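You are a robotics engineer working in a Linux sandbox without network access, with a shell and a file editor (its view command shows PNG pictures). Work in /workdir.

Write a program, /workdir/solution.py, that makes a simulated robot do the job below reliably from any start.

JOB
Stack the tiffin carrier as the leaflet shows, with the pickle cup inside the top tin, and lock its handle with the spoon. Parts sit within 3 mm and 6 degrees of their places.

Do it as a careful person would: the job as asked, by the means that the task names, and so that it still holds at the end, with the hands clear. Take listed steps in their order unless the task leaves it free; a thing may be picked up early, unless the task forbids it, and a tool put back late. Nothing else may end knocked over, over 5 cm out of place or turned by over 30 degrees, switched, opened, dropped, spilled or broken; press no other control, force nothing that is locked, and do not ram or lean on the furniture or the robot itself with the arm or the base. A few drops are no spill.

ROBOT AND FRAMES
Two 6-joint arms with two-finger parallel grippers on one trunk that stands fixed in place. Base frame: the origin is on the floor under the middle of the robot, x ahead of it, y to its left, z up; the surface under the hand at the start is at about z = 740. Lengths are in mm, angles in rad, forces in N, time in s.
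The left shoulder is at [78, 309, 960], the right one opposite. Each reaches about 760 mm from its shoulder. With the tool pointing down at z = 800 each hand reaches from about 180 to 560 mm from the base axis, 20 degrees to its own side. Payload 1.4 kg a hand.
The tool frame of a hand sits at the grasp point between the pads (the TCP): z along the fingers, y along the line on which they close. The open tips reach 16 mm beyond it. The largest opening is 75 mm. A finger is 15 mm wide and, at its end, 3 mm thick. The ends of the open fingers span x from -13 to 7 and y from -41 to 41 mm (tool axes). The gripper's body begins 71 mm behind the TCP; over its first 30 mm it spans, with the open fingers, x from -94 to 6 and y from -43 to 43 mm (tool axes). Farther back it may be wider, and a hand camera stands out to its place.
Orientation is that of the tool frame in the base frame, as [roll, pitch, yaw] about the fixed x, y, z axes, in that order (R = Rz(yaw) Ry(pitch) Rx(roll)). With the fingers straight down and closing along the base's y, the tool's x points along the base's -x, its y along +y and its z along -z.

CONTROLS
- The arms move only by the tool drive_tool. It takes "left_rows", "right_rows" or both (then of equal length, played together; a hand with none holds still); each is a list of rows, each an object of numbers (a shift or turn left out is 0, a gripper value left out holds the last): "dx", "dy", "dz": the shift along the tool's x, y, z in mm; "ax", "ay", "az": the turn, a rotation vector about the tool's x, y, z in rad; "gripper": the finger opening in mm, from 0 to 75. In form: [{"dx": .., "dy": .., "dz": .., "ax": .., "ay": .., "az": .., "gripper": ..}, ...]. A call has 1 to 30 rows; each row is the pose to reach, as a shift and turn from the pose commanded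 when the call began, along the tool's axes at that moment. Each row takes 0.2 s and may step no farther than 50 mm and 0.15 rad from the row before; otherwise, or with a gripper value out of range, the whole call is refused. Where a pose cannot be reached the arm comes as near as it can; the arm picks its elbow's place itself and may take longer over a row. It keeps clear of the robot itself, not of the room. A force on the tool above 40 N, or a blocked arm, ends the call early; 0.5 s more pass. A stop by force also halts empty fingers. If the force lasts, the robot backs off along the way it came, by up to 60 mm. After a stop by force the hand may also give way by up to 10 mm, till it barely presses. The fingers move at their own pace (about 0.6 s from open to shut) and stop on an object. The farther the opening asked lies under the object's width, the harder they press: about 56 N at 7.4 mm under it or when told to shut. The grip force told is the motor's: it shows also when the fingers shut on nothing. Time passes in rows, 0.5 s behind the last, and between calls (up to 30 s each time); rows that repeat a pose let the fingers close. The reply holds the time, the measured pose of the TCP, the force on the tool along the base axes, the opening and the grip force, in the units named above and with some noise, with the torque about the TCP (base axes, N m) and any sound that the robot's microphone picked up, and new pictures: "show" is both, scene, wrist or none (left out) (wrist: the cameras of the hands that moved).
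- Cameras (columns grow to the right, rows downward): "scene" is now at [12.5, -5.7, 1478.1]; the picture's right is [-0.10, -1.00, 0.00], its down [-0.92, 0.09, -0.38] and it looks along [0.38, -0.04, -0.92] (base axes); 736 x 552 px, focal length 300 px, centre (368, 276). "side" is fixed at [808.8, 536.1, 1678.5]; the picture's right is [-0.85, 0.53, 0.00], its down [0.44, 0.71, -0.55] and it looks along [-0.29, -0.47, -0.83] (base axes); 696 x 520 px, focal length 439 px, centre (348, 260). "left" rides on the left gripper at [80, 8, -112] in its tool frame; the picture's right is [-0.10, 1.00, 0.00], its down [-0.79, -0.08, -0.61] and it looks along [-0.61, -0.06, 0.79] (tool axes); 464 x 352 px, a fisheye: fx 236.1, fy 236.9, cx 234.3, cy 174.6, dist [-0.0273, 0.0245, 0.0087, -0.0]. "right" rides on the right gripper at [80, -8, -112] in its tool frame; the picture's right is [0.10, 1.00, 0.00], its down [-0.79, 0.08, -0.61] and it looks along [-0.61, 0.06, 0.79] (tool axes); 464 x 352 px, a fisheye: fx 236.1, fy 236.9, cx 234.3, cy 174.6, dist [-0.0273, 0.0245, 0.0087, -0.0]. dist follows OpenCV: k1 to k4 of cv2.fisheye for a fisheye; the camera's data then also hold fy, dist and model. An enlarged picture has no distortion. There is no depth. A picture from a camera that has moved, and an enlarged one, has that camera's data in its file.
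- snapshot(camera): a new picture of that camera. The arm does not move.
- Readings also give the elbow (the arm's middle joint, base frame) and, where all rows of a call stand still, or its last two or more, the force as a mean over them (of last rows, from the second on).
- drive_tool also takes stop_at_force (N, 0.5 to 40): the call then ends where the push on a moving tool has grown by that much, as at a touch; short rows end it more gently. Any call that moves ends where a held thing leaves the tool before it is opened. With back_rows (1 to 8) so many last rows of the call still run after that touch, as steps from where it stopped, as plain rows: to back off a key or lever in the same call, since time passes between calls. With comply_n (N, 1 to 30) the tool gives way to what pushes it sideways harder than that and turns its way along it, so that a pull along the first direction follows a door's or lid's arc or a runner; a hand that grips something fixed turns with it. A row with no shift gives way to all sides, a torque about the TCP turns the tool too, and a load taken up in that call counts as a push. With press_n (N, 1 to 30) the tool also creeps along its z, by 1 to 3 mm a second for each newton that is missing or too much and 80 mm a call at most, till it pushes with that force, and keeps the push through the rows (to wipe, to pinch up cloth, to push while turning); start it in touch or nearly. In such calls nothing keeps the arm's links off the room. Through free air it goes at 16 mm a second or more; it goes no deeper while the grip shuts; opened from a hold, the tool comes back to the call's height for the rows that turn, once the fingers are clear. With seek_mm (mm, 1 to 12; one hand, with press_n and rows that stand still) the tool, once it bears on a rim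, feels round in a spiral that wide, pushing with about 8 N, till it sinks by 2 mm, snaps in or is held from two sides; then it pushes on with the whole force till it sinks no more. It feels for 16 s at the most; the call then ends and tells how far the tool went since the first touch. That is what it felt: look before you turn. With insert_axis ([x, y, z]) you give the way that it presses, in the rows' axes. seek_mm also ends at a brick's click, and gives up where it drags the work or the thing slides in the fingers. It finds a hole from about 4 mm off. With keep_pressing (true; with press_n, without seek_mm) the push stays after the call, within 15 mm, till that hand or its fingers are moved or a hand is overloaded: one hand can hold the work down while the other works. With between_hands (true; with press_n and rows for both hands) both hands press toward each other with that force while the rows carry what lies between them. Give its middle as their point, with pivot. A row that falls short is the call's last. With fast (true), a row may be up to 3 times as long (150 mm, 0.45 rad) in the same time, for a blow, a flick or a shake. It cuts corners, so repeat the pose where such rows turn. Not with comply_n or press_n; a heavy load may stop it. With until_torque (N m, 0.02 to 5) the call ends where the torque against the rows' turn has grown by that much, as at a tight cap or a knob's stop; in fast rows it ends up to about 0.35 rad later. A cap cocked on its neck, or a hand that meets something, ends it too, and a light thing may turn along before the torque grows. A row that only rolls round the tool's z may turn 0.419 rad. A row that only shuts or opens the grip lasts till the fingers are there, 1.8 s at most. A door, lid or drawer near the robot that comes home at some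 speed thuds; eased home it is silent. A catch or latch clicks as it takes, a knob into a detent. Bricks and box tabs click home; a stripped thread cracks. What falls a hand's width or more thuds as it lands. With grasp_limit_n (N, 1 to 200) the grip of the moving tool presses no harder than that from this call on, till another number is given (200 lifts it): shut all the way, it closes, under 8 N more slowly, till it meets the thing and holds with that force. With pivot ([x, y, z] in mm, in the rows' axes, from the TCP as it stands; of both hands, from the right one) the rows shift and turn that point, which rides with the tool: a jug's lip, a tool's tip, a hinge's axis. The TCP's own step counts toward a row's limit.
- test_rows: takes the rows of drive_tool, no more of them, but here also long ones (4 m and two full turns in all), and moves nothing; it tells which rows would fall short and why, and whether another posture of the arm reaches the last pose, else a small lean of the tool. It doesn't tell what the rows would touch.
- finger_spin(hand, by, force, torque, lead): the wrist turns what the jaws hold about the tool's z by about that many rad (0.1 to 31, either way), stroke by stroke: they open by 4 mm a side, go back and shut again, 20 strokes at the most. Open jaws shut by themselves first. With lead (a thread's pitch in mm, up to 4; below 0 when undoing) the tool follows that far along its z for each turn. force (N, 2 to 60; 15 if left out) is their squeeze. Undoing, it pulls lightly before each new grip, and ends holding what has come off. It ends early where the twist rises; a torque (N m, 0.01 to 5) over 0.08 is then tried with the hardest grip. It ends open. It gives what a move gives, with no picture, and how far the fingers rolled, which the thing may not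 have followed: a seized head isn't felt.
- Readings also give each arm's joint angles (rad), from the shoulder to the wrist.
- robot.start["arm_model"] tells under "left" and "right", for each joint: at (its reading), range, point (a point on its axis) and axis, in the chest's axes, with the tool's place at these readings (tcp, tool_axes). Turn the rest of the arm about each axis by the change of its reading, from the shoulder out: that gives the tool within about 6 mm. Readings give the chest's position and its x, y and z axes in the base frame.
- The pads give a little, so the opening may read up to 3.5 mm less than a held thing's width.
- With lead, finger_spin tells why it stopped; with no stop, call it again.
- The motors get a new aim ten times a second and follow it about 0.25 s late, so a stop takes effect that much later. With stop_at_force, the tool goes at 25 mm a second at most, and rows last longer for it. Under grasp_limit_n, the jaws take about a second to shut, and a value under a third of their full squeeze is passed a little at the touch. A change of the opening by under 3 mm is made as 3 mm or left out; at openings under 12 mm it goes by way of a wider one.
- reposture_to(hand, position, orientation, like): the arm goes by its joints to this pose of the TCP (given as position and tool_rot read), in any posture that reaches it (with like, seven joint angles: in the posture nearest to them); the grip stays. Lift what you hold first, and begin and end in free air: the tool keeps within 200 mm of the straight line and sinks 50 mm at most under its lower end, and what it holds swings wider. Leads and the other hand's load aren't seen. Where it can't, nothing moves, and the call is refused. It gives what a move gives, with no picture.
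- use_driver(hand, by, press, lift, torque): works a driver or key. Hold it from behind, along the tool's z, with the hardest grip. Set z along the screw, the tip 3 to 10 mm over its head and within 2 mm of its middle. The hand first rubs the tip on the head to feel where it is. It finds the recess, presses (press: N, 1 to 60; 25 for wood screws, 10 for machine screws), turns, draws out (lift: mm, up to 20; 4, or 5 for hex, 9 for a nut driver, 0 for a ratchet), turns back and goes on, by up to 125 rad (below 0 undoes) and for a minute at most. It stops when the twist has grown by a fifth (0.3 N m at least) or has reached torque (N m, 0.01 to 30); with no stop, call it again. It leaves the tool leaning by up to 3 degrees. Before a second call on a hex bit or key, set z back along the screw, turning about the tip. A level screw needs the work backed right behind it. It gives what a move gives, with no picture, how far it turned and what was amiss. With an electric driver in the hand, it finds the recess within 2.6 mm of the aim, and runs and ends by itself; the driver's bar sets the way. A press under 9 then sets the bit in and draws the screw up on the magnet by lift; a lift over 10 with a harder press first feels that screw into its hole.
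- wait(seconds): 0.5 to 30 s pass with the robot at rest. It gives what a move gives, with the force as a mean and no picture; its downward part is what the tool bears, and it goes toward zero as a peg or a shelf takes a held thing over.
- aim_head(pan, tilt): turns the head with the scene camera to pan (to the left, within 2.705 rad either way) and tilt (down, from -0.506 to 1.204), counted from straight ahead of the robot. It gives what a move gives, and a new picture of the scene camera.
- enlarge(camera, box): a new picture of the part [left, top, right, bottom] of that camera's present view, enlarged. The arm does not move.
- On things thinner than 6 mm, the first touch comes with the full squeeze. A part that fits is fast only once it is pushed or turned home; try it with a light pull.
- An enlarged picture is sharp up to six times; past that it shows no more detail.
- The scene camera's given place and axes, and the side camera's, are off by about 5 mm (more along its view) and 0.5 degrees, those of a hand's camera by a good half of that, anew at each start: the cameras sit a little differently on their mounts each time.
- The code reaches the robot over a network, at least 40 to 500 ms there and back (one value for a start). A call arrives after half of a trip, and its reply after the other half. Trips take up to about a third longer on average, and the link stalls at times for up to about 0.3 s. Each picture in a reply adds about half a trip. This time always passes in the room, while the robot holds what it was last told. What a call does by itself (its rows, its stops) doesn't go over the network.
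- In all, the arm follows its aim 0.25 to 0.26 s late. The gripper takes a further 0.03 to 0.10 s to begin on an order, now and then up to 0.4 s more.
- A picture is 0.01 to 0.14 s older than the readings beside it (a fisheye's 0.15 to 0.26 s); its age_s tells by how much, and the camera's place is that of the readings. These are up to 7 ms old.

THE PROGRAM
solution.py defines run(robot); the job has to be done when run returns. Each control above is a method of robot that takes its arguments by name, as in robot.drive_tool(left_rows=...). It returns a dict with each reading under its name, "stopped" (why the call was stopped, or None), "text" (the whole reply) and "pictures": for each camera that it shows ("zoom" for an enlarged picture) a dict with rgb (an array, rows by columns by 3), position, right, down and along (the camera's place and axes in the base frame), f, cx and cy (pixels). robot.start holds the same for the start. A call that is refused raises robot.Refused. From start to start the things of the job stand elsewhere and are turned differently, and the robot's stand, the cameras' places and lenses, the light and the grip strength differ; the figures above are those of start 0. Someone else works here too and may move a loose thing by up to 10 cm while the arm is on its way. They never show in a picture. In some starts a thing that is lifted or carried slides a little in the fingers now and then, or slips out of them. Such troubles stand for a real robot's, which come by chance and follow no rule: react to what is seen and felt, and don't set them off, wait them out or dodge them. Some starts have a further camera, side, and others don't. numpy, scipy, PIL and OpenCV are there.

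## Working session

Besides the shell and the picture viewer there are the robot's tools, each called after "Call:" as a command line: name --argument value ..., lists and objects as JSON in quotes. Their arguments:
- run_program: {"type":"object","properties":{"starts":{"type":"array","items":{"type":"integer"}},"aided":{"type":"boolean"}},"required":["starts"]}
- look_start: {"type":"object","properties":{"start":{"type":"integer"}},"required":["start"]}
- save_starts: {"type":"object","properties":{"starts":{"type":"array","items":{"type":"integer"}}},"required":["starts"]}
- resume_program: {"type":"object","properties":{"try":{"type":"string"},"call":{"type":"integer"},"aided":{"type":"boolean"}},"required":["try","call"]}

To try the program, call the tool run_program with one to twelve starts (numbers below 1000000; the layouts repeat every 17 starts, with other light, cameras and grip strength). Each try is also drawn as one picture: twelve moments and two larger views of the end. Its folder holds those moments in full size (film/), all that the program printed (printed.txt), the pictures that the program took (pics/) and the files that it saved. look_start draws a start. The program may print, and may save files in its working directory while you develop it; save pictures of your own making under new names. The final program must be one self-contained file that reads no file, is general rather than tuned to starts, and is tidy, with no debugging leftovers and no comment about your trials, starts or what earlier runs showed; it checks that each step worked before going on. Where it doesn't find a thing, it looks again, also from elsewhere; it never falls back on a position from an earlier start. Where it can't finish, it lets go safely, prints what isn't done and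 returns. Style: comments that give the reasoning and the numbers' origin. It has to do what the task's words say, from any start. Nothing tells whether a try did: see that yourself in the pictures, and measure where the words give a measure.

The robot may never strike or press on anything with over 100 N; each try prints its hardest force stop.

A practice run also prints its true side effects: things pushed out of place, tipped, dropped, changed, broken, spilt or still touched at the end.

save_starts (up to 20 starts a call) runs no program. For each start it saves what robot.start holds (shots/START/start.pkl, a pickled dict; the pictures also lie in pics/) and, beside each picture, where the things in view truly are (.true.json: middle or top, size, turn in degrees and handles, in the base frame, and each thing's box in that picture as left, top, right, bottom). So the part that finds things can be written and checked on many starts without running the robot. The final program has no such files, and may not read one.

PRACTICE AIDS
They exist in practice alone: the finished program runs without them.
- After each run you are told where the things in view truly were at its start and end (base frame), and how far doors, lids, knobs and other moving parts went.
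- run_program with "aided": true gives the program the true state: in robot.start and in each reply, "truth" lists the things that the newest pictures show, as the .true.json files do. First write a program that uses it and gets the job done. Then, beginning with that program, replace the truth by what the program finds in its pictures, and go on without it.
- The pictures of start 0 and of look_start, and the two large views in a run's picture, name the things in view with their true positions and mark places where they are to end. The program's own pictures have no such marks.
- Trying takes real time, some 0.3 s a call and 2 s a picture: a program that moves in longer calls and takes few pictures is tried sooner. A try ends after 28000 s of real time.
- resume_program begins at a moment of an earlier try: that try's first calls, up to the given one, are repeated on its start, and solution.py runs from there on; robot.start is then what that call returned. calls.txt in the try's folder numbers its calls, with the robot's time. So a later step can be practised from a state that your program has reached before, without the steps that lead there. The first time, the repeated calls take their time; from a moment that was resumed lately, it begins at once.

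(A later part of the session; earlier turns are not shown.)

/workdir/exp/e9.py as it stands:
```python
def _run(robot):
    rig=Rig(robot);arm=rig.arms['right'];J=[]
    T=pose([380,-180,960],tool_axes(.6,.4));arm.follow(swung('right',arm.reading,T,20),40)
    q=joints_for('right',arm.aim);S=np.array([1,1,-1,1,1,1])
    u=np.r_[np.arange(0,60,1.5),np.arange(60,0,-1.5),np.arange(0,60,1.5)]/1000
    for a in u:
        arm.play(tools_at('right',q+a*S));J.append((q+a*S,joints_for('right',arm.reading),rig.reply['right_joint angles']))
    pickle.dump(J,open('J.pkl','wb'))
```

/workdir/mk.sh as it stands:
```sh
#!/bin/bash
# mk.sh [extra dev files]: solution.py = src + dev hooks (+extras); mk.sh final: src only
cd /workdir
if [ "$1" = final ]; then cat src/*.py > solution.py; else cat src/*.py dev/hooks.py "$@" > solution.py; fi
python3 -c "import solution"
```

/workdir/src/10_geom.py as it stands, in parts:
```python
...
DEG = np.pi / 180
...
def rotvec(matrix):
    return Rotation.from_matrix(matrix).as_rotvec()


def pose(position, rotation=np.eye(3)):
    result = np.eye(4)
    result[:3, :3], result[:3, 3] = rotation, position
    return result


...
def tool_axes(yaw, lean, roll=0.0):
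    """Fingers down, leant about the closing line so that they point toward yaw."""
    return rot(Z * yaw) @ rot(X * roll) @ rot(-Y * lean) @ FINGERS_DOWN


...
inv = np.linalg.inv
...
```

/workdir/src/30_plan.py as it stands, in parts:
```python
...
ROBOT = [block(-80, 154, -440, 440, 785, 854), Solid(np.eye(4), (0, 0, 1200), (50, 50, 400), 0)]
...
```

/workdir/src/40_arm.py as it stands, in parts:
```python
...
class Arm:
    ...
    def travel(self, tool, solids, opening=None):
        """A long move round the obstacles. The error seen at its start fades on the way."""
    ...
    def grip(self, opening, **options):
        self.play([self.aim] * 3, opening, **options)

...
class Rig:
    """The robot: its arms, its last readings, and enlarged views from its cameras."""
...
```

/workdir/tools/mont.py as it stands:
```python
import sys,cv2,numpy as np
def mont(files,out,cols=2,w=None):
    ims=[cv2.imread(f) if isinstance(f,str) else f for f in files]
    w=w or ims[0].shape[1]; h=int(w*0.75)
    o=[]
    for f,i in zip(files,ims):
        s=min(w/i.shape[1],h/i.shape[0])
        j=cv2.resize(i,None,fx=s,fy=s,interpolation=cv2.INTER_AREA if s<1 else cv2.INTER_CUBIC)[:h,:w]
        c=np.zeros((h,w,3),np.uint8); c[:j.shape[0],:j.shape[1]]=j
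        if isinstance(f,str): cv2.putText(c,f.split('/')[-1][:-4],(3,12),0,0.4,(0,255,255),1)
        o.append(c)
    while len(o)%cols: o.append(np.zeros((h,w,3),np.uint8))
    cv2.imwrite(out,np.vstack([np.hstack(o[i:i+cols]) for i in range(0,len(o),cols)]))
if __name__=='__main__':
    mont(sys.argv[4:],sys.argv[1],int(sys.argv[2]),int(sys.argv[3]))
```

```bash
cd /workdir && cat src/60_job.py
```

```text
# --------------------------------------------------------------------- job

# Ways to a goal are lists of stops: a shift from the goal, in its axes, and the mm allowed there.
ON_TO_TABLE = [(48 * Z, np.inf), (14 * Z, 2.5)]

# The spoon is carried by its neck, 1 degree tip up, since tip down it would jam between the
# first window and the handle. It is let go 7 mm short of the second post, and lies down flat.
THREADED = pose((POST_X - 20, 0, 0.7), rot(DEG * Y)) @ pose((50 - POST_X) * X)  # from its seat
THREADING = [(165 * X + 6 * Z, np.inf), (127 * X, 0.9), (114 * X, 0.7), (101 * X, 1.5),
             (85 * X, 1.5), (45 * X, 1.5), (0 * X, 1.5)]


def way_down(kind, z):
    """The way to a seat at height z in the frame."""
    clear = POST_TOP - z  # how high the part must be held to pass over the posts
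    if kind == "lid":
        # It passes the posts by under 2 mm, so it comes in between them from the far side,
        # where its round edge finds the gap. Its plug is 18 mm deep, and tight for the last 8.
        return [(62 * Y + 48 * Z, np.inf), (26 * Y + 26 * Z, 2.0), (23 * Z, 1.0), (12 * Z, 2.5)]
    if kind == "tin":  # its foot passes the posts' tips, then its lugs, 29 mm up, take them
        stops = [(clear + 28, np.inf), (clear + 6, 0.9), (clear - 18, 1.5),
                 *[(h, 2.0) for h in np.arange(clear - 55, 25, -50)], (9, 1.5)]
    elif kind == "cup":
        stops = [(clear + 12, np.inf), (50, 2.0), (22, 1.2), (5, 0.8)]
    else:
        stops = [(clear + 28, np.inf), (clear + 5, 0.8), (clear - 8, 1.8), (6, 1.8)]
    return [(height * Z, slack) for height, slack in stops]


class Move:
    """One way to bring a part to a goal, and what it costs; its stops are in the base axes."""

    def __init__(self, cost=np.inf, part=None, hand=None, grasp=None, goal=None):
        self.cost, self.part, self.hand, self.grasp, self.goal = cost, part, hand, grasp, goal
        self.stops, self.stacking = ON_TO_TABLE, False


def cheapest(moves):
    return min(moves, key=lambda move: move.cost, default=Move())


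class Job:
    def __init__(self, robot):
        self.rig = Rig(robot)
        self.arms = self.rig.arms
        self.bench = Bench(self.rig)
        self.site = None
        self.presses = 0  # on the lid now in work
        self.tried = []  # the grasps used on this layer; a retry rather takes another

    # Planning

    def arrivals(self, kind, goal, solids, stops):
        """For each hand and family of grasps: (cost, grasp) for setting a part down at goal."""
        entry = np.array([goal[:3, :3] @ shift for shift, _ in stops])
        watched = shifted(goal, entry[1])
        # The share of its edges that the gripper may well hide from the head camera.
        bearable = {"lid": 0.55, "cup": 1.0}.get(kind, 0.4)

        def further_cost(grasp):
            bodies = [apply(watched @ grasp.tool, body) for body in gripper_bodies(grasp.width)]
            drawn = Drawn(kind, watched, self.bench.plan.view, bodies)
            hidden = (1 - len(drawn.pixels) / drawn.total) / bearable
            return grasp.cost + hidden**4 if hidden < 1.25 else np.inf

        return {(hand, family): found for hand in self.arms for family, found
                in best_by_family(hand, kind, goal, solids, entry, further_cost).items()}

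    def direct_move(self, part, goal, arrivals, solids):
        """The best move to goal in a single grasp."""
        moves = []
        for hand in self.arms:
            for family, (cost, grasp) in best_by_family(hand, part.kind, part.place, solids).items():
                if (hand, family) in arrivals:
                    more, twin = arrivals[hand, family]
                    more += 1.5 * self.tried.count((part.kind, hand, family))
                    moves.append(Move(cost + more, part, hand, grasp,
                                      goal @ twin.tool @ inv(grasp.tool)))
        return cheapest(moves)

    def move_aside(self, part, site, onward):
        """The best move to a free spot; onward(place) is the cost of going on from there."""
        bench = self.bench
        solids = bench.solids(part)
        hands = [hand for hand in self.arms if best_by_family(hand, part.kind, part.place, solids)]

        def awkwardness(spot):  # an arm is most at ease about 330 mm ahead of its foot
            return min((norm(spot - ARM_FOOT[hand] * [1, 0.8, 0] - [330, 0, TABLE])
                        for hand in hands), default=0)

        spots, best = [], Move()
        for spot in sorted(bench.free_spots(part, site), key=awkwardness):
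            if len(spots) >= 8 or best.cost < 4 + 2 * len(spots):
                break
            if all(norm(spot - other) > 60 for other in spots):
                spots.append(spot)
                for yaw in [0] if part.kind in ROUND else np.arange(-180, 0, 30) * DEG:
                    goal = level(spot, yaw) @ (OFF_REST if part.kind == "spoon" else np.eye(4))
                    arrivals = self.arrivals(part.kind, goal, solids, ON_TO_TABLE)
                    move = self.direct_move(part, goal, arrivals, solids)
                    if move.cost < best.cost:
                        move.cost += onward(goal)
                        best = cheapest([best, move])
        return best

    def move_toward(self, part, goal, stops):
        """The move to goal, or to a spot where the part can be taken anew if that is easier."""
        solids = self.bench.solids(part)
        arrivals = self.arrivals(part.kind, goal, solids, stops)
        direct = self.direct_move(part, goal, arrivals, solids)
        direct.stops = [(goal[:3, :3] @ shift, slack) for shift, slack in stops]
        direct.stacking = stops is not ON_TO_TABLE
        if direct.cost < 10:
            return direct
        detour = self.move_aside(part, goal, lambda place: 3 + self.direct_move(
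            Part(part.kind, place), goal, arrivals, solids).cost)
        return cheapest([direct, detour])

    def blockers(self, site):
        """Loose parts so near the site that the frame, or later the hand, would lack room."""
        room = {"tin": 150, "lid": 140, "cup": 125, "handle": 165, "spoon": 0}
        return [part for part in self.bench.loose if part.distance(site) < room[part.kind]]

    def choose_site(self):
        """Where to stack: in reach of both hands, with the posts square to the head's sight.

        The camera judges depth worst, and that way the posts' tapered tips forgive the most.
        """
        bench = self.bench
        fixed = bench.fixtures + [solid for spoon in bench.parts_of("spoon")
                                  for solid in part_solids("spoon", spoon.place)]

        def cost(site):
            x, y, _ = site[:3, 3]
            low, high = (min(solid.distance(site[:3, 3] + Z * z) for solid in fixed)
                         for z in (15, 200))
            reach = np.hypot(x - 60, abs(y) + 300)  # of the farther arm
            return ((max(reach - 410, 0) / 22) ** 2 + (max(350 - x, 0) / 20) ** 2
                    + (max(110 - low, 0) / 27) ** 4 + (max(200 - high, 0) / 15) ** 2
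                    + 2.5 * len(self.blockers(site)))

        return min((bench.facing_head(np.array([x, y, TABLE]))
                    for x in range(320, 500, 10) for y in range(-140, 141, 10)), key=cost)

    # Looking

    def edge_on(self, arm, part):
        """Whether a strong lean has brought the hand's camera down to the plane of the rim."""
        sight = self.rig.camera(arm.hand)[:3, 3] - apply(part.place, Z[None] * HEIGHT["tin"])[0]
        return part.kind == "tin" and unit(sight) @ part.place[:3, 2] < np.sin(8 * DEG)

    def sight_part(self, arm, part, span):
        """Learns from the hand's camera where the tool truly is against a standing part."""
        if self.edge_on(arm, part):
            return
        hiding = arm.bodies(fingers_only=True)
        if arm.load:
            hiding.append(Part(arm.load.kind, arm.tool @ arm.load.in_hand).body)
        view = self.rig.enlarged(arm.hand, part.body, span / 2 + 4)
        fit = locate(part.kind, part.place, view, span, riders=self.bench.hiders(part), bodies=hiding)
        if not (fit.good and arm.seen_at(part.place @ inv(fit.place) @ arm.tool)):
            raise Setback(f"the {part.kind} isn't where it was")

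    def sight_load(self, arm):
        """Learns from the hand's camera how the load sits in the fingers."""
        load = arm.load
        if arm.opening < load.grasp.width / 2:
            raise Setback(f"the {load.kind} has slipped out")
        part = Part(load.kind, arm.tool @ load.in_hand)
        if not self.edge_on(arm, part):
            view = self.rig.enlarged(arm.hand, part.body, 10)
            fit = locate(part.kind, part.place, view, 14, turn=14 * DEG,
                         bodies=arm.bodies(fingers_only=True))
            if fit.good:
                load.in_hand = inv(arm.tool) @ fit.place

    def watch(self, arm, arrived, stacking):
        """Learns where the load truly is, and the frame if stacking.

        On arrival the tool may be some centimetres off; after that it strays but little.
        """
        load, bench = arm.load, self.bench
        span, spread = (32, spreads(20, 6, 4, 5)) if arrived else (10, spreads(10, 2.5, 1.5, 3))
        # The head camera judges the height and tilt of small parts poorly, but past these the
        # hand's camera sees the stack.
        by_hand = stacking and load.kind in ("cup", "handle", "spoon")
        if load.origin is not None:  # else it lies on the stack, and its height is known
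            if arrived or by_hand:
                self.sight_load(arm)
            if by_hand:
                self.sight_part(arm, bench.frame if load.kind == "spoon" else bench.stack[-1], span)
        if by_hand:
            if load.kind == "cup":
                return
            spread = spreads(10, 0.3, 0.1, 5) if load.kind == "spoon" else spreads(10, 0.8, 0.4, 5)
        part = Part(load.kind, arm.tool @ load.in_hand)
        points = np.vstack([part.body, bench.frame.body]) if stacking else part.body
        view = self.rig.enlarged("scene", points, span)
        riders = [apply(inv(part.place), body) for body in arm.bodies()] + bench.hiders(part)
        # With a post behind the hand, a search for the frame's turn would go astray.
        fit = locate(part.kind, part.place, view, span, spread,
                     0 if part.kind == "frame" else 8 * DEG, riders)
        if not (fit.good and arm.seen_at(fit.place @ inv(load.in_hand))):
            if arrived:
                raise Setback(f"the {load.kind} isn't seen in the hand")
            self.watch(arm, True, stacking)  # it may have slid in the fingers
        elif stacking:
            fit = locate("frame", bench.frame.place, view, 8, spreads(4, 0.01, 0.001, 0.6), 0,
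                         bench.hiders(bench.frame), arm.bodies() + [Part(load.kind, fit.place).body])
            if fit.share > 0.6 and fit.seen > 0.15:
                bench.frame.place = fit.place
            elif arrived and fit.share < 0.4:
                raise Setback("the frame isn't where it was")

    # Handling

    def park(self, arm):
        """Takes the arm out of the head camera's sight, but not beyond the table's edge."""
        side = np.sign(ARM_FOOT[arm.hand][1])
        edge = abs(self.bench.table[3 if side > 0 else 2])
        swing = side * np.arcsin(np.clip((edge - 335) / 304, 0.2, 0.9))
        tool = pose(ARM_FOOT[arm.hand] + rot(Z * swing) @ (200, 0, 30), tool_axes(swing, 0))
        if apart(arm.tool, tool) > 25:
            arm.travel(tool, self.bench.solids())

    def close_on(self, move, squeeze=200):
        """Comes down on the part by the hand's camera, and grips it."""
        arm, part, grasp = self.arms[move.hand], move.part, move.grasp
        self.tried.append((part.kind, move.hand, grasp.family))
        first, over, around = part.place @ grasp.tool @ grasp.way_in
        arm.travel(first, self.bench.solids(), grasp.opening)
        self.bench.forget(part)  # whatever happens now, it will have to be looked for anew
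        self.sight_part(arm, part, 36)
        for stop, slack in ((over, 2.0), (around, 1.2)):
            for _ in range(4):
                arm.glide(stop, slack=slack, loose=0 * Z)
                self.sight_part(arm, part, 10)
                if apart(arm.tool, stop) < 1.3 * slack:
                    break
            if apart(arm.tool, stop) > 3 * slack:
                raise Setback(f"the fingers don't get round the {part.kind}")
        arm.grip(0, grasp_limit_n=squeeze)
        if not grasp.width / 2 < arm.opening < grasp.width + 4:
            arm.grip(grasp.opening)
            raise Setback(f"the fingers missed the {part.kind}")
        arm.load = Load(part.kind, grasp, part.place, arm.reading_for(around))
        return arm

    def guide(self, arm, goal, stops, stacking):
        """Brings the load through its stops, looking and correcting at each.

        Returns the goal, which goes with the frame if that is nudged on the way.
        """
        load, frame = arm.load, self.bench.frame
        stood = frame.place
        for index, (shift, slack) in enumerate(stops):
            for _ in range(4):
                arm.glide(frame.place @ inv(stood) @ shifted(goal, shift) @ inv(load.in_hand), 7, slack)
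                self.watch(arm, False, stacking)
                miss = apart(arm.tool @ load.in_hand, frame.place @ inv(stood) @ shifted(goal, shift), Z)
                # Once it is lined up, a wide miss means that it is caught, and mustn't be forced.
                caught = index > 0 and miss > 5.5 or frame.distance(stood) > 9
                if miss < 1.3 * slack or caught:
                    break
            if miss > 3 * slack or caught:
                raise Setback(f"the {load.kind} doesn't line up with its place")
        return frame.place @ inv(stood) @ goal

    def carry(self, move):
        """Takes the part to its goal and lets it go there."""
        kind, stacking = move.part.kind, move.stacking
        arm = self.close_on(move, 20 if kind == "cup" else 200)  # the thin cup would give
        load, (arrival, _) = arm.load, move.stops[0]
        arm.glide(shifted(arm.tool, Z * (48 if kind == "frame" else 30)))  # the frame is heavy
        self.sight_load(arm)
        arm.travel(shifted(move.goal, arrival) @ inv(load.in_hand), self.bench.solids(move.part))
        self.watch(arm, True, stacking)
        outside = shifted(move.goal, arrival) @ inv(load.in_hand)
        if kind == "spoon" and stacking:
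            load.way_out = outside
            self.guide(arm, move.goal, move.stops[1:], stacking)
            self.let_go(arm)
            return
        goal = self.guide(arm, move.goal, move.stops[1:], stacking)
        arm.glide(shifted(goal, -2.5 * Z) @ inv(load.in_hand), stride=4)
        if stacking and kind == "lid":
            self.press_lid(arm)
        self.let_go(arm, outside)
        if not stacking:
            move.part.place = move.goal
            if kind != "frame":
                self.bench.loose.append(move.part)

    def press_lid(self, arm):
        """A lid takes up to 25 N; the joints' friction may add to that, so a retry is harder."""
        self.presses += 1
        arm.load.origin = None  # pulling it out now would lift the tin with it
        arm.press_down(27 if self.presses == 1 else 35)

    def let_go(self, arm, away=None):
        grasp, arm.load = arm.load.grasp, None
        arm.grip(grasp.opening)
        arm.glide(shifted(arm.tool @ grasp.way_in[1], 8 * Z), 15)
        if away is not None and away[2, 3] > arm.tool[2, 3]:
            arm.glide(away, 20)

    # The steps

    def prepare(self):
        for arm in self.arms.values():
            sure = arm.measure_mount()
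            self.park(arm)
            if not sure:
                arm.measure_mount()
        self.bench.first_survey()
        self.site = self.choose_site()

    def set_out_frame(self):
        """One move toward having the frame stand on the site; tells if it already does."""
        site, frame = self.site, self.bench.frame
        shift, turn = offset(site, frame.place)
        if norm(shift) < 20 and norm(turn) < 12 * DEG:
            return True
        moves = [self.move_aside(part, site, lambda place: 0) for part in self.blockers(site)]
        move = cheapest(moves or [self.move_toward(frame, site, ON_TO_TABLE)])
        if move.part is None:
            raise Setback("no way to move the frame into reach")
        self.carry(move)
        return False

    def search(self, kind):
        """The loose parts of a kind. The hands look for any that the head can't see."""
        self.bench.find_loose()
        for hand, y in (("right", -40), ("left", 190), ("right", -300), ("left", 450)):
            if not self.bench.parts_of(kind):
                arm = self.arms[hand]
                arm.travel(pose((255, y, 985), tool_axes(0, -10 * DEG)), self.bench.solids(), 75)
                self.bench.find_under(hand, kind)
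                self.park(arm)
        return self.bench.parts_of(kind)

    def add_layer(self, tried):
        """One move toward having the next layer seated; tells if it already is."""
        bench = self.bench
        kind, z = LAYERS[len(bench.layers)]
        top = bench.next_layer() if tried else None
        if top and bench.accept(top):
            self.presses, self.tried = 0, []
            return True
        parts = [top] if top else self.search(kind)
        if not top and not bench.layers and not self.set_out_frame():
            return False
        seat, stops = bench.seat(), way_down(kind, z)
        move = cheapest(self.move_toward(part, seat, stops) for part in parts)
        if move.part is None:
            raise Setback(f"no {kind} is in view and in reach")
        if top and kind == "lid" and top.place[2, 3] < seat[2, 3] + 11 and tilt_of(top.place) < 5 * DEG:
            arm = self.close_on(move)  # it is in the tin, but not home
            self.press_lid(arm)
            self.let_go(arm, shifted(arm.tool, seat[:3, :3] @ stops[0][0]))
        else:
            self.carry(move)
        return False

    def lock(self, tried):
        """One move toward having the spoon through both posts; tells if it already is."""
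        bench = self.bench
        found = bench.spoon_in_posts() if tried else None
        if found:
            spoon, seat = found
            along, across, _ = (inv(seat) @ spoon.place)[:3, 3]
            # The windows leave it 1.3 mm of play to each side.
            if abs(along) < 1.3 and abs(across) < 2.2 and spoon.place[:3, 0] @ seat[:3, 0] > np.cos(2.5 * DEG):
                return True
            self.slide_home(spoon, seat)
            return False
        move = cheapest(self.move_toward(spoon, seat @ THREADED, THREADING)
                        for spoon in self.search("spoon") for seat in bench.spoon_seats()[:1])
        if move.part is None:
            raise Setback("the spoon isn't in view and in reach")
        self.carry(move)
        return False

    def slide_home(self, spoon, seat):
        """Steers the spoon along the handle into the second post, pinching its bowl lightly."""
        solids = self.bench.solids()
        move = cheapest(Move(cost + grasp.cost, spoon, hand, grasp) for hand in self.arms for cost, grasp
                        in best_by_family(hand, "bowl", spoon.place, solids).values())
        if move.part is None:
            raise Setback("the spoon's bowl is out of reach")
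        arm = self.close_on(move, 8)
        arm.load.origin = None
        way = (inv(seat) @ spoon.place)[0, 3]
        # Its tip meets the second post 23 mm short of home.
        stops = [(left * seat[:3, 0], slack) for left, slack in ((70, 1.5), (28, 0.7), (15, 1.2))
                 if left < way + 4] + [(0 * X, 0.6)]
        roll = np.arctan2(spoon.place[2, 1], spoon.place[2, 2])
        self.guide(arm, seat @ pose(0.3 * Z, rot(X * np.clip(0, roll - 0.3, roll + 0.3))), stops, True)
        self.let_go(arm)

    def recover(self):
        """Sets down whatever is held where it came from, and frees the hands."""
        for arm in self.arms.values():
            load = arm.load
            if load and (load.origin is None or arm.opening < load.grasp.width / 2):
                arm.load = None
                arm.grip(load.grasp.opening)
            elif load and load.way_out is not None:
                arm.glide(load.way_out)
            safe = TABLE + POST_TOP + (55 if arm.load else 25)
            if arm.tool[2, 3] < safe or not arm.aim_is_sure:
                near = self.bench.frame.distance(arm.tool) < 130
                arm.rise_to(max(safe * near, arm.tool[2, 3] + (15 if near else 45)))
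            if arm.load:
                tool = load.origin @ inv(load.in_hand)
                frame = self.bench.frame if load.kind == "frame" else None
                arm.travel(shifted(tool, Z * 45), self.bench.solids(frame))
                arm.shift, arm.skew = offset(load.origin_reading, load.origin @ load.grasp.tool)
                arm.glide(shifted(tool, Z * (30 if frame else 12)), slack=1.0)
                arm.follow([arm.reading_for(shifted(tool, -Z * 2))], 5, stop_at_force=15)
                self.let_go(arm)
                arm.rise_to(arm.tool[2, 3] + 30)

    def achieve(self, step):
        """Repeats a step, with a new look before each move, till it finds itself done."""
        setbacks = 0
        for tries in range(14):
            try:
                if tries:
                    for arm in self.arms.values():
                        self.park(arm)
                    self.bench.find_frame()
                if step(tries > 0):
                    return
            except Setback as setback:
                self.recover()
                setbacks += 1
                if setbacks == 6:
                    raise
                print("Trying again:", setback)
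        raise Setback("too many tries")

    def finish(self):
        while len(self.bench.layers) < len(LAYERS):
            self.achieve(self.add_layer)
        self.achieve(self.lock)


def run(robot):
    try:
        job = Job(robot)
        job.prepare()
        job.finish()
    except Setback as setback:
        print("Not done:", setback)
```

```bash
cd /workdir && ls tools exp runs | head -90 && cat tools/lib.py tools/show.py tools/resume.py tools/sub.py tools/lg.sh
```

```text
exp:
base.py
e1.py
e10.py
e2.py
e20.py
e21.py
e22.py
e3.py
e4.py
e5.py
e6.py
e7.py
e8.py
e9.py
peek.py
res.py

runs:
002_start0
004_start4
005_start4
006_start4
007_start4
008_start13
009_start2
010_start0
010_start1
010_start19
010_start20
010_start22
010_start23
010_start26
010_start29
010_start32
010_start8
011_start12
012_start12
012_start20
012_start26
013_start26
014_start20
014_start26
015_start0
015_start10
015_start12
015_start3
016_start12
017_start12
018_start12
019_start3
020_start3
021_start0
021_start10
021_start12
021_start3
022_start0
022_start2
022_start7
023_start0
023_start2
024_start10

tools:
bias.py
cal.pkl
kin0.py
lg.sh
lib.py
m1.py
m2.py
m3.py
mkcal.py
mont.py
plan_all.sh
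resume.py
show.py
sub.py
t_cand.py
t_fit.py
t_fit2.py
t_plan.py
t_site.py
truth.py
v.py
import pickle,json,time,glob,sys,os
os.chdir('/workdir')
for f in sorted(glob.glob('src/[1-3]*.py')): exec(compile(open(f).read(),f,'exec'))
np.set_printoptions(precision=1,suppress=True,linewidth=190)
sys.path.insert(0,'tools')
from mont import mont
def load(f):
    j=json.load(open(f[:-4]+'.json'));j['rgb']=cv2.imread(f)[...,::-1].copy();return j
def view_of(f):
    p=load(f);return View(p,camera_place(p))
def overlay(view,kind,place,bodies=(),im=None,k=1,col=(0,255,0)):
    if im is None:
        im=np.clip(view.rgb[...,::-1]*1.2,0,255).astype(np.uint8).copy()
        if k!=1: im=cv2.resize(im,None,fx=k,fy=k,interpolation=cv2.INTER_CUBIC)
    d=Drawn(kind,place,view,bodies)
    for p,a in zip(d.pixels,d.along):
        q=lambda x:tuple(np.rint(((x+.5)*k-.5)*16).astype(int).tolist())
        cv2.line(im,q(p-a*.6),q(p+a*.6),col,1,cv2.LINE_AA,4)
    return im
def cal(kind):
    return [(P,View(load(f),C),f) for k,P,f,C in pickle.load(open('tools/cal.pkl','rb')) if k==kind]
FLAT=(50,50,.01,1e-4,1e-4,.3)
def crop(im,view,pts,k=1,m=10):
    p=view.project(pts)*k;a=np.maximum(p.min(0)-m,0).astype(int);b=(p.max(0)+m).astype(int);return im[a[1]:b[1],a[0]:b[0]]
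def sharp_score(kind,C,spread=FLAT):
    s=0
    for P,v,*b in C:
        b=b[0] if b and not isinstance(b[0],str) else []
        fit=refine(kind,P,[(v,b)],spread,(1.6,1.0,.8));d=Drawn(kind,fit.place,v,b);sc=v.scale_at(d.points.mean(0))
        o,h=find_steps(v,d,1.2*sc);s+=np.mean((h>0)/(1+(o/sc/.3)**2))
    return s/len(C)
def tune(kind,make,p,C,spread=FLAT,steps=(.6,.3,.15)):
    def ev(p):
        EDGES[kind]=lambda eye:make(eye,**p);return sharp_score(kind,C,spread)
    best=ev(p);print(round(best,3))
    for st in steps:
        for rep in range(3):
            ch=False
            for k in p:
                for sg in(1,-1):
                    moved=False
                    while True:
                        q={**p,k:round(p[k]+sg*st,2)};e=ev(q)
                        if e>best+1e-4: best,p,ch,moved=e,q,True,True
                        else: break
                    if moved: break
            if not ch: break
    print(round(best,3),p);ev(p);return p
def logs(run):
    d=glob.glob('runs/%s*'%run)[0];return d,pickle.load(open(d+'/log.pkl','rb'))
def logview(d,e): return View(load('%s/pics/%03d_zoom.png'%(d,e['n'])),e['cam'])
def hid(e,P): return [apply(P,b) for b in e['k'].get('riders',())]+list(e['k'].get('bodies',()))
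def plot(series,w=600,h=450,title=''):
    im=np.full((h,w,3),255,np.uint8);A=np.vstack([np.c_[x,y] for x,y in series]);lo,hi=A.min(0),A.max(0);hi=hi+1e-9
    f=lambda p:(((p-lo)/(hi-lo)*[w-60,50-h])+[45,h-25]).astype(np.int32)
    for ax in(0,1):
        st=10**np.floor(np.log10((hi-lo)[ax]/2));st*=1 if (hi-lo)[ax]/st<10 else 2
        for g in np.arange(np.ceil(lo[ax]/st)*st,hi[ax],st):
            a,b=lo.copy(),hi.copy();a[ax]=b[ax]=g;cv2.line(im,f(a),f(b),(220,220,220));cv2.putText(im,'%g'%round(g,4),f(a)+([-8,15] if ax==0 else [-40,4]),0,.4,(0,0,0))
    for (x,y),c in zip(series,itertools.cycle([(200,0,0),(0,150,0),(0,0,220),(0,150,200),(150,0,150)])):
        P=f(np.c_[x,y]);cv2.polylines(im,[P],False,c,1,cv2.LINE_AA)
        for p in P: cv2.circle(im,p,2,c,-1)
    cv2.putText(im,title,(60,16),0,.5,(0,0,0));return im
def picfile(d,n):
    C=[l.split() for l in open(d+'/calls.txt')];C=[int(c[0]) for c in C if c[3] in('enlarge','snapshot','aim_head')]
    F=sorted((f for f in glob.glob(d+'/pics/*.png') if '/000_' not in f),key=lambda f:int(f.split('/')[-1].split('_')[0]));return F[C.index(n)-len(C)]
def logview(d,e): return View(load(picfile(d,e['n'])),e['cam'])
# show.py RUN cols width n n n ... : overlays of logged fits -> view/a.png
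exec(open('/workdir/tools/lib.py').read())
d,L=logs(sys.argv[1]);ims=[]
for n in map(int,sys.argv[4:]):
    im=None
    for e in L:
        if e['n']==n and 'fit' in e:
            v=logview(d,e);B=hid(e,e['fit']);im=overlay(v,e['kind'],e['fit'],B,im=im,col=(0,255,255))
            for b in B: cv2.polylines(im,[cv2.convexHull(np.clip(v.project(b),-9999,9999).astype(np.int32))],True,(200,120,60),1)
    if im is None: im=cv2.imread(picfile(d,n))
    cv2.putText(im,str(n),(4,22),0,.8,(0,255,0),2);ims.append(im)
mont(ims,'view/a.png',int(sys.argv[2]),int(sys.argv[3]))
# resume.py RUN CALL [exp.py] : builds solution.py to go on from a saved job state
import sys,glob,pickle,base64,os
d=glob.glob('/workdir/runs/%s*'%sys.argv[1])[0];S=pickle.load(open(d+'/states.pkl','rb'));n=int(sys.argv[2])
if n not in S: sys.exit('states at %s'%sorted(S))
open('/workdir/exp/res.py','w').write('BLOB, BLOB_N = %r, %d\ndef _run(robot):\n    job = revive(robot, BLOB, BLOB_N)\n    go_on(job)\ndef go_on(job): job.finish()\n'%(base64.b64encode(S[n]),n))
os.system('/workdir/mk.sh exp/res.py '+' '.join(sys.argv[3:]))
def sub(f,a,b):
    f='/workdir/'+f;s=open(f).read(); assert s.count(a)==1,(f,a,s.count(a)); open(f,'w').write(s.replace(a,b))
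def cut(f,a,b,new):
    """replace from the start of a up to (not including) the start of b"""
    f='/workdir/'+f;s=open(f).read(); assert s.count(a)==1,(f,a,s.count(a)); i=s.index(a); j=s.index(b,i) if b else len(s); open(f,'w').write(s[:i]+new+s[j:])
#!/bin/bash
# lg.sh RUN n0 n1 : compact log lines
python3 - "$@" <<'P'
import sys,re,glob
f=glob.glob('/workdir/runs/%s*'%sys.argv[1]);f=min(f,key=len)+'/log.txt';a,b=int(sys.argv[2]),int(sys.argv[3]);n=0
for l in open(f):
    m=re.match(r'\s*(?:TAKE|grip|SEATED\?|!!|force)?\s*(\d+) ',l)
    if m: n=int(m.group(1))
    if a<=n<=b: print(re.sub(r'\.(?=[ \]])','',re.sub(r' +',' ',l.rstrip())).replace('[ ','[').replace(' ]',']').replace('-0 ','0 ').replace('-0]','0]')[:190])
P
```

```bash
cd /workdir && tools/lg.sh 024_start10 445 560 | cut -c1-220 | tail -70
```

```text
 in hand off [1.7 0 -0.5] [0 -1.1 -0.1]
 476 sight_part lid 0.88/0.38 [350.7 0.6 868.6] t1.4 y-95 d[-4.9 0.3 0.8] r[-0.3 1.3 0] F[-1 2 -2] T 349 -6 868 y-68 t0
 477 watch handle 0.75/0.43 [352.2 1.4 921.4] t1.9 y84 d[-4.2 0.9 0.9] r[0.3 -0.1 -0.8] F[-1 2 -2] T 342 -4 921 y-96 t10
 477 watch frame 0.77/0.39 [355.1 1.9 739.7] t0.4 y-96 d[0.3 0.1 0] r[0 0 -0.1] F[-1 2 -2] T 348 -4 740 y-94 t0
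 479 sight_load handle 0.86/0.67 [353.9 1.7 920.2] t0.5 y85 d[0 0 -0.1] r[0 -0.1 0] F[0 0 0] T 344 -4 920 y-96 t9
 in hand off [1.7 0 -0.4] [0 -1.2 -0.1]
 480 sight_part lid 0.87/0.36 [352.3 2 869.2] t0.5 y-96 d[-3.6 1.6 1.4] r[0.4 -0.3 0] F[0 0 0] T 349 -6 868 y-68 t0
 481 watch handle 0.71/0.41 [353.5 1 919.8] t0.3 y84 d[-4.2 0.5 1] r[0.3 0 -0.2] F[0 0 0] T 344 -4 920 y-96 t9
 481 watch frame 0.81/0.38 [355 1.8 739.7] t0.4 y-96 d[-0.1 -0.1 0] r[0 0 -0.1] F[0 0 0] T 348 -4 740 y-94 t0
 483 sight_load handle 0.87/0.68 [353.1 1.7 921.8] t0.2 y85 d[0 0 0.1] r[0 0.1 0] F[0 0 0] T 344 -4 922 y-95 t9
 in hand off [1.7 0 -0.5] [0 -1.1 -0.1]
 484 sight_part lid 0.88/0.39 [351.5 1.2 868.7] t0.2 y-96 d[-4.2 0.9 0.9] r[0.2 0 0] F[0 0 0] T 349 -6 868 y-68 t0
 485 watch handle 0.70/0.39 [353 1.6 921.9] t0.2 y85 d[-4.3 0.7 1] r[0.2 0 0] F[0 0 0] T 344 -4 922 y-95 t9
 485 watch frame 0.83/0.35 [355 1.8 739.7] t0.4 y-96 d[0 0 0] r[0 0 -0.2] F[0 0 0] T 348 -4 740 y-94 t0
 487 sight_load handle 0.84/0.66 [353.6 1.7 910.6] t0.5 y84 d[0.1 0 0] r[0 -0.1 0] F[2 -2 1] T 344 -4 911 y-96 t9
 in hand off [1.7 0 -0.4] [0 -1.2 0]
 488 sight_part lid 0.92/0.32 [350.3 1.2 867.4] t3.4 y-96 d[-5.4 0.9 -0.5] r[0.7 3.3 0] F[2 -2 1] T 349 -6 868 y-68 t0
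 489 watch handle 0.85/0.50 [353.1 2 911.7] t4.0 y84 d[-3.4 0.6 0.5] r[0.1 -0.2 0] F[2 -2 1] T 344 -3 911 y-96 t9
 489 watch frame 0.78/0.32 [355.1 1.9 739.7] t0.4 y-96 d[0.1 0.1 0] r[0 0 -0.1] F[2 -2 1] T 348 -4 740 y-94 t0
 491 sight_load handle 0.85/0.67 [353.6 2.1 910.9] t0.9 y84 d[0 0 0] r[0 -0.2 0] F[-3 4 -2] T 346 -4 910 y-96 t6
 in hand off [1.7 0 -0.4] [0 -1.4 0]
 492 sight_part lid 0.92/0.30 [353.2 1.6 868] t0.2 y-96 d[-2.6 1.1 0.2] r[0.1 -0.2 0] F[-3 4 -2] T 349 -6 868 y-68 t0
 493 watch handle 0.87/0.50 [352.8 1.4 911.3] t1.0 y84 d[-3.5 0.4 0.5] r[0.1 -0.2 0] F[-3 4 -2] T 346 -4 910 y-96 t6
 493 watch frame 0.80/0.35 [354.8 1.8 739.7] t0.4 y-96 d[-0.3 -0.2 0] r[0 0 0] F[-3 4 -2] T 348 -4 740 y-94 t0
 495 sight_load handle 0.73/0.57 [353.3 2.4 896.7] t2.3 y85 d[0 0 0] r[0 -1.5 0] F[0 1 1] T 346 -3 896 y-95 t6
 in hand off [1.7 0 -0.4] [-0.1 -2.9 -0.1]
 496 sight_part lid 0.96/0.26 [352.8 0.2 866] t1.3 y-96 d[-2.7 -0.1 -1.8] r[0 1.3 0] F[0 1 1] T 349 -6 868 y-69 t0
 497 watch handle 0.93/0.53 [352.8 2.7 898.1] t3.5 y84 d[-2.5 0.3 -0.5] r[-0.2 0 -0.2] F[0 1 1] T 346 -3 896 y-95 t6
 497 watch frame 0.77/0.32 [355.1 1.9 739.7] t0.4 y-96 d[0.3 0.1 0] r[0 0 -0.1] F[0 1 1] T 348 -4 740 y-95 t0
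 499 sight_load handle 0.77/0.61 [352.9 2.7 894.8] t0.5 y84 d[0.1 0.1 0] r[-0.2 0.2 -0.2] F[-3 3 -2] T 347 -3 893 y-95 t3
 in hand off [1.6 0.1 -0.4] [0.1 -2.7 0]
 500 sight_part lid 0.95/0.26 [353 0.6 867.2] t0.3 y-96 d[-2.7 0.2 -0.6] r[-0.1 0.2 0] F[-3 3 -2] T 349 -6 868 y-69 t0
 501 watch handle 0.94/0.53 [352.9 2.5 894.9] t0.7 y84 d[-2.7 0 -0.6] r[0 0 0.1] F[-3 3 -2] T 347 -3 893 y-95 t3
 501 watch frame 0.78/0.34 [355.2 1.9 739.7] t0.4 y-96 d[0.2 0 0] r[0 0 -0.1] F[-3 3 -2] T 348 -4 740 y-95 t0
 grip 503 38 -> 38.0 shift [3.7 8.5 -0.7] skew [3.8 -0.3 -3.4] sag [-1.7 -4.2 0.2 -2.9 4 -0.4] F [0.3 -0.4 0.6]
 507 examine frame 0.84/0.62 [355.1 1.8 739.9] t0.5 y-95 d[-0.1 -0.1 0.1] r[0 -0.1 0.6] F[2 2 2] T 348 -4 740 y-95 t0
 508 examine handle 0.84/0.84 [352.5 2.9 889.8] t1.4 y-96 d[-1.4 1.3 1.9] r[-0.1 1.8 -0.5] F[2 2 2] T 348 -3 889 y-95 t0
SEATED? 508 7 handle [-1.4 1.3 1.9] [-0.1 1.8 -0.5]
 -> True
TAKE 509 t=834 spoon right [198 -44.3 761] -> [349.1 -48.2 896.2] lean 20 cost 0.7 -7.5
 511 sight_part spoon 0.60/0.60 [194.2 -55.9 760.6] t11.0 y-77 d[-3.7 -11.6 -0.4] r[2 -10.8 -1.7] F[-2 -1 0] T 194 -52 761 y-75 t15
514 Trying again: the right arm was stopped: out of reach
 516 examine frame 0.81/0.59 [355.2 1.9 739.9] t0.5 y-95 d[0.1 0.2 0] r[0 0 0] F[-1 2 -1] T 348 -4 740 y-95 t0
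 517 examine spoon 0.21/0.21 [362.3 -48.9 895.4] t4.4 y-96 d[11.8 -15.8 0] r[-0.5 -3.9 -0.4] F[-1 2 -1] T 194 -52 761 y-75 t15
 518 examine spoon 0.22/0.22 [371.2 39.7 895.6] t0.2 y84 d[14 3.1 0] r[0 0.3 -0.3] F[-1 2 -1] T 194 -52 761 y-75 t15
 519 examine spoon 0.15/0.15 [360.2 -69.5 895.3] t2.1 y-96 d[16.4 33.3 0] r[-0.2 -1.7 -0.3] F[-1 2 -1] T 194 -52 761 y-75 t15
 520 examine spoon 0.12/0.12 [374.2 70.8 895.7] t1.8 y84 d[10.3 -35.5 0] r[0.1 2.2 -0.3] F[-1 2 -1] T 194 -52 761 y-75 t15
 522 examine spoon 0.55/0.55 [200.4 -44.7 761] t15.0 y-77 d[-0.6 1.3 0] r[0 0 0.8] F[-1 2 -1] T 194 -52 761 y-75 t15
 523 examine spoon 0.25/0.25 [252.7 -196.7 744.5] t1.0 y112 d[4.5 7.1 0] r[0 0 4.3] F[-1 2 -1] T 194 -52 761 y-75 t15
 524 examine spoon 0.14/0.14 [753 541.8 744.5] t1.0 y-152 d[-1.7 -0.2 0] r[0 0 0.2] F[-1 2 -1] T 194 -52 761 y-75 t15
 525 examine spoon 0.00/0.00 [760.8 87.7 744.5] t1.0 y178 d[0 0 0] r[0 0 0] F[-1 2 -1] T 194 -52 761 y-75 t15
 528 examine spoon 0.68/0.68 [193.5 -64.3 758.9] t13.7 y-76 d[-1.5 -0.3 -2.1] r[-4.5 0.9 1.9] F[0 -1 -1] T 194 -52 761 y-75 t15
TAKE 529 t=866 spoon right [193.6 -64.2 761] -> [349.1 -48 896.2] lean 30 cost 2.9 -15.0
532 Trying again: the right arm was stopped: out of reach
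 534 examine frame 0.81/0.59 [355.2 2 739.9] t0.5 y-95 d[0 0 0] r[0 0 0] F[0 2 -2] T 348 -4 740 y-95 t0
 535 examine spoon 0.21/0.21 [362.3 -49 895.5] t3.6 y-96 d[11.7 -15.9 0] r[-0.4 -3.1 -0.4] F[0 2 -2] T 194 -52 761 y-75 t15
 536 examine spoon 0.22/0.22 [371.2 39.7 895.6] t0.1 y84 d[14 3.2 0] r[0 0.5 -0.3] F[0 2 -2] T 194 -52 761 y-75 t15
 537 examine spoon 0.15/0.15 [360.2 -69.5 895.3] t2.1 y-96 d[16.4 33.3 0] r[-0.2 -1.6 -0.3] F[0 2 -2] T 194 -52 761 y-75 t15
 538 examine spoon 0.12/0.12 [374.1 70.8 895.8] t3.6 y84 d[10.2 -35.5 0] r[0.3 4.1 -0.3] F[0 2 -2] T 194 -52 761 y-75 t15
 540 examine spoon 0.55/0.55 [200.4 -44.7 761] t15.0 y-77 d[-0.6 1.3 0] r[0 0 0.8] F[0 2 -2] T 194 -52 761 y-75 t15
TAKE 540 t=882 spoon right [200.4 -44.7 761] -> [349.1 -48 896.3] lean 20 cost 2.2 -15.0
 542 sight_part spoon 0.67/0.67 [194.2 -57.1 760.4] t16.8 y-76 d[-6.2 -12.4 -0.7] r[-0.8 -2 0.9] F[0 0 1] T 194 -52 761 y-75 t15
 547 sight_part spoon 0.66/0.66 [203.6 -44.5 759.9] t14.4 y-77 d[3.2 0.2 -1.2] r[-0.1 0.6 -0.7] F[-1 -1 1] T 194 -52 761 y-75 t15
 549 sight_part spoon 0.68/0.68 [201 -44.7 760.6] t15.1 y-77 d[0.5 0 -0.4] r[0 -0.1 -0.2] F[-3 -1 1] T 194 -52 761 y-75 t15
553 Trying again: the right arm was stopped: out of reach
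 555 examine frame 0.81/0.60 [355.2 2 740] t0.5 y-95 d[0 0 0] r[0 0 0] F[1 0 -2] T 348 -4 740 y-95 t0
 556 examine spoon 0.20/0.20 [366.4 -7.7 895.5] t0.7 y-96 d[15.9 25.4 0] r[0 -0.2 -0.3] F[1 0 -2] T 194 -52 761 y-75 t15
 557 examine spoon 0.22/0.22 [371.1 39.7 895.6] t2.8 y84 d[14 3.1 0] r[0.3 3.3 -0.3] F[1 0 -2] T 194 -52 761 y-75 t15
 558 examine spoon 0.15/0.15 [360.2 -69.5 895.3] t2.4 y-96 d[16.4 33.3 0] r[-0.2 -1.9 -0.3] F[1 0 -2] T 194 -52 761 y-75 t15
 559 examine spoon 0.12/0.12 [374.2 70.8 895.8] t2.2 y84 d[10.3 -35.5 0] r[0.2 2.6 -0.3] F[1 0 -2] T 194 -52 761 y-75 t15
```

```bash
cd /workdir && grep -l test_rows exp/* && cat exp/e22.py | head -50; grep -n "test_rows" -B12 -A14 exp/e9.py | head -70; grep -rh "fall short\|falls short" runs/*/printed.txt | head -5 | cut -c1-400; sed -n 505,516p runs/024_start10/calls.txt | cut -c1-300
```

```text
exp/e1.py
exp/e4.py
exp/e6.py
exp/e7.py
GRASPS['spoon']=[Grasp('spoon',('bowl',0),X*79,7,np.pi,l*DEG,((l-30)/22)**2,0,span=(27,42)) for l in (15,30)]
def tr(tag):
    for t in Proxy.last.get('truth') or []:
        if t['name']=='locking spoon': print(tag,t['centre'],t['yaw'],t['tilt'],t['foot_top_z'])
def _run(robot):
    job=Job(robot);job.prepare();b=job.bench;sp=b.parts_of('spoon')[0]
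    sp.place=sp.place@pose(0*X,rot(X*15*DEG));F={313:200,261:30,293:8}[min((313,261,293),key=lambda x:abs(x-sp.place[0,3]))]
    mv=cheapest(Move(c+g.cost,sp,h,g,sp.place) for h in job.arms for c,g in best_by_family(h,'spoon',sp.place,b.solids(sp)).values())
    print(mv.hand,mv.cost,F);SQUEEZE['spoon']=F
    arm=job.close_on(mv);print('open',arm.opening)
    job.sight_load(arm);tr('grip')
    T0=arm.tool
    arm.glide(shifted(arm.tool,Z*50));job.sight_load(arm);tr('lift');print(arm.opening)
    robot.wait(seconds=30);job.sight_load(arm);tr('30s')
    for i in range(3): arm.glide(shifted(arm.tool,Z*10),slack=.01)
    job.sight_load(arm);tr('dither');print(arm.opening)
    robot.wait(seconds=30);job.sight_load(arm);tr('30s');print(arm.opening)
    job.rig.enlarged('scene',Part('spoon',arm.tool@arm.load.in_hand).body,10)
    robot.snapshot(camera=arm.hand)
right hand would fall short: row 2, 3 (row 2: joint 4 at its end (1 is at the shoulder); short by 55.0 mm and 0.0 rad; no clear posture reaches the last pose from here)
{'stopped': None, 'text': "right hand would fall short: row 1, 2, 3, 4, 5, 6, 7 (row 1: the arm would meet the robot's body; short by 20.0 mm and 0.0 rad; no clear posture reaches the last pose from here; it does with the tool turned by [-0.017, 0.262, 0.0] rad about the base axes)", 'right hand would fall short': "row 1, 2, 3, 4, 5, 6, 7 (row 1: the arm would meet the robot's body; short by 20.0 
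505 829.0 s drive_tool
506 833.7 s drive_tool
507 833.8 s enlarge
508 834.1 s enlarge
509 834.6 s snapshot
510 841.5 s drive_tool
511 841.6 s enlarge
512 844.1 s drive_tool
513 846.3 s drive_tool
514 847.4 s drive_tool
515 853.3 s drive_tool
516 853.4 s enlarge
```

```bash
cd /workdir && cat > exp/e23.py <<'E'
import re
def _run(robot):
    rig=Rig(robot);arm=rig.arms['right'];arm.grip(16);R=[]
    arm.travel(pose((300,-100,900),tool_axes(60*DEG,0)),ROBOT)
    for y in (-50,):
      for yaw in (60,75,90,105,120):
        for lean in (0,10,20,30):
          for roll in (-15,0,15,30):
            ax=tool_axes(yaw*DEG,lean*DEG,roll*DEG)
            xs=np.arange(290,144,-5)
            T=[pose((x,y,768),ax) for x in xs]
            rows=[dict(zip(("dx","dy","dz","ax","ay","az"),np.r_[s[:3,3],rotvec(s[:3,:3])].tolist())) for s in inv(arm.aim)@np.array(T)]
            t=robot.test_rows(right_rows=rows)['text']
            R.append((y,yaw,lean,roll,T,t))
    pickle.dump(R,open('probe.pkl','wb'))
E
./mk.sh exp/e23.py
```

```text
(no output)
```

Call:
run_program --starts '[10]' --aided true

```text
start 10: the program ran to its end; ended at 14 s after 85 calls; force stops 0; side effects: none; picture: runs/025_start10/film.png
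truly, at the start (base frame, mm): tiffin frame middle [404.0, 7.0, 829.0], turned -95.0 degrees; tiffin tin middle [520.0, 186.0, 764.0], turned -118.0 degrees; tin lid middle [312.0, 173.0, 750.0], turned -92.0 degrees; tiffin tin middle [586.0, -75.0, 764.0], turned 104.0 degrees; tin lid middle [340.0, -147.0, 750.0], turned -79.0 degrees; tiffin tin middle [366.0, 466.0, 764.0], turned -42.0 degrees; tin lid middle [364.0, -316.0, 750.0], turned 48.0 degrees; pickle cup middle [316.0, 278.0, 752.0], turned -176.0 degrees; carrying handle middle [285.0, 20.0, 763.0], turned -90.0 degrees; locking spoon middle [194.0, -52.0, 761.0], turned -75.0 degrees; spoon rest middle [193.0, -47.0, 752.0], turned -75.0 degrees
truly, at the end (base frame, mm): tiffin frame middle [404.0, 7.0, 829.0], turned -95.0 degrees; tiffin tin middle [520.0, 186.0, 764.0], turned -118.0 degrees; tin lid middle [312.0, 173.0, 750.0], turned -92.0 degrees; tiffin tin middle [586.0, -75.0, 764.0], turned 104.0 degrees; tin lid middle [340.0, -147.0, 750.0], turned -79.0 degrees; tiffin tin middle [366.0, 466.0, 764.0], turned -42.0 degrees; tin lid middle [364.0, -316.0, 750.0], turned 48.0 degrees; pickle cup middle [316.0, 278.0, 752.0], turned -176.0 degrees; carrying handle middle [285.0, 20.0, 763.0], turned -90.0 degrees; locking spoon middle [194.0, -52.0, 761.0], turned -75.0 degrees; spoon rest middle [193.0, -47.0, 752.0], turned -75.0 degrees
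 cpu 1
```

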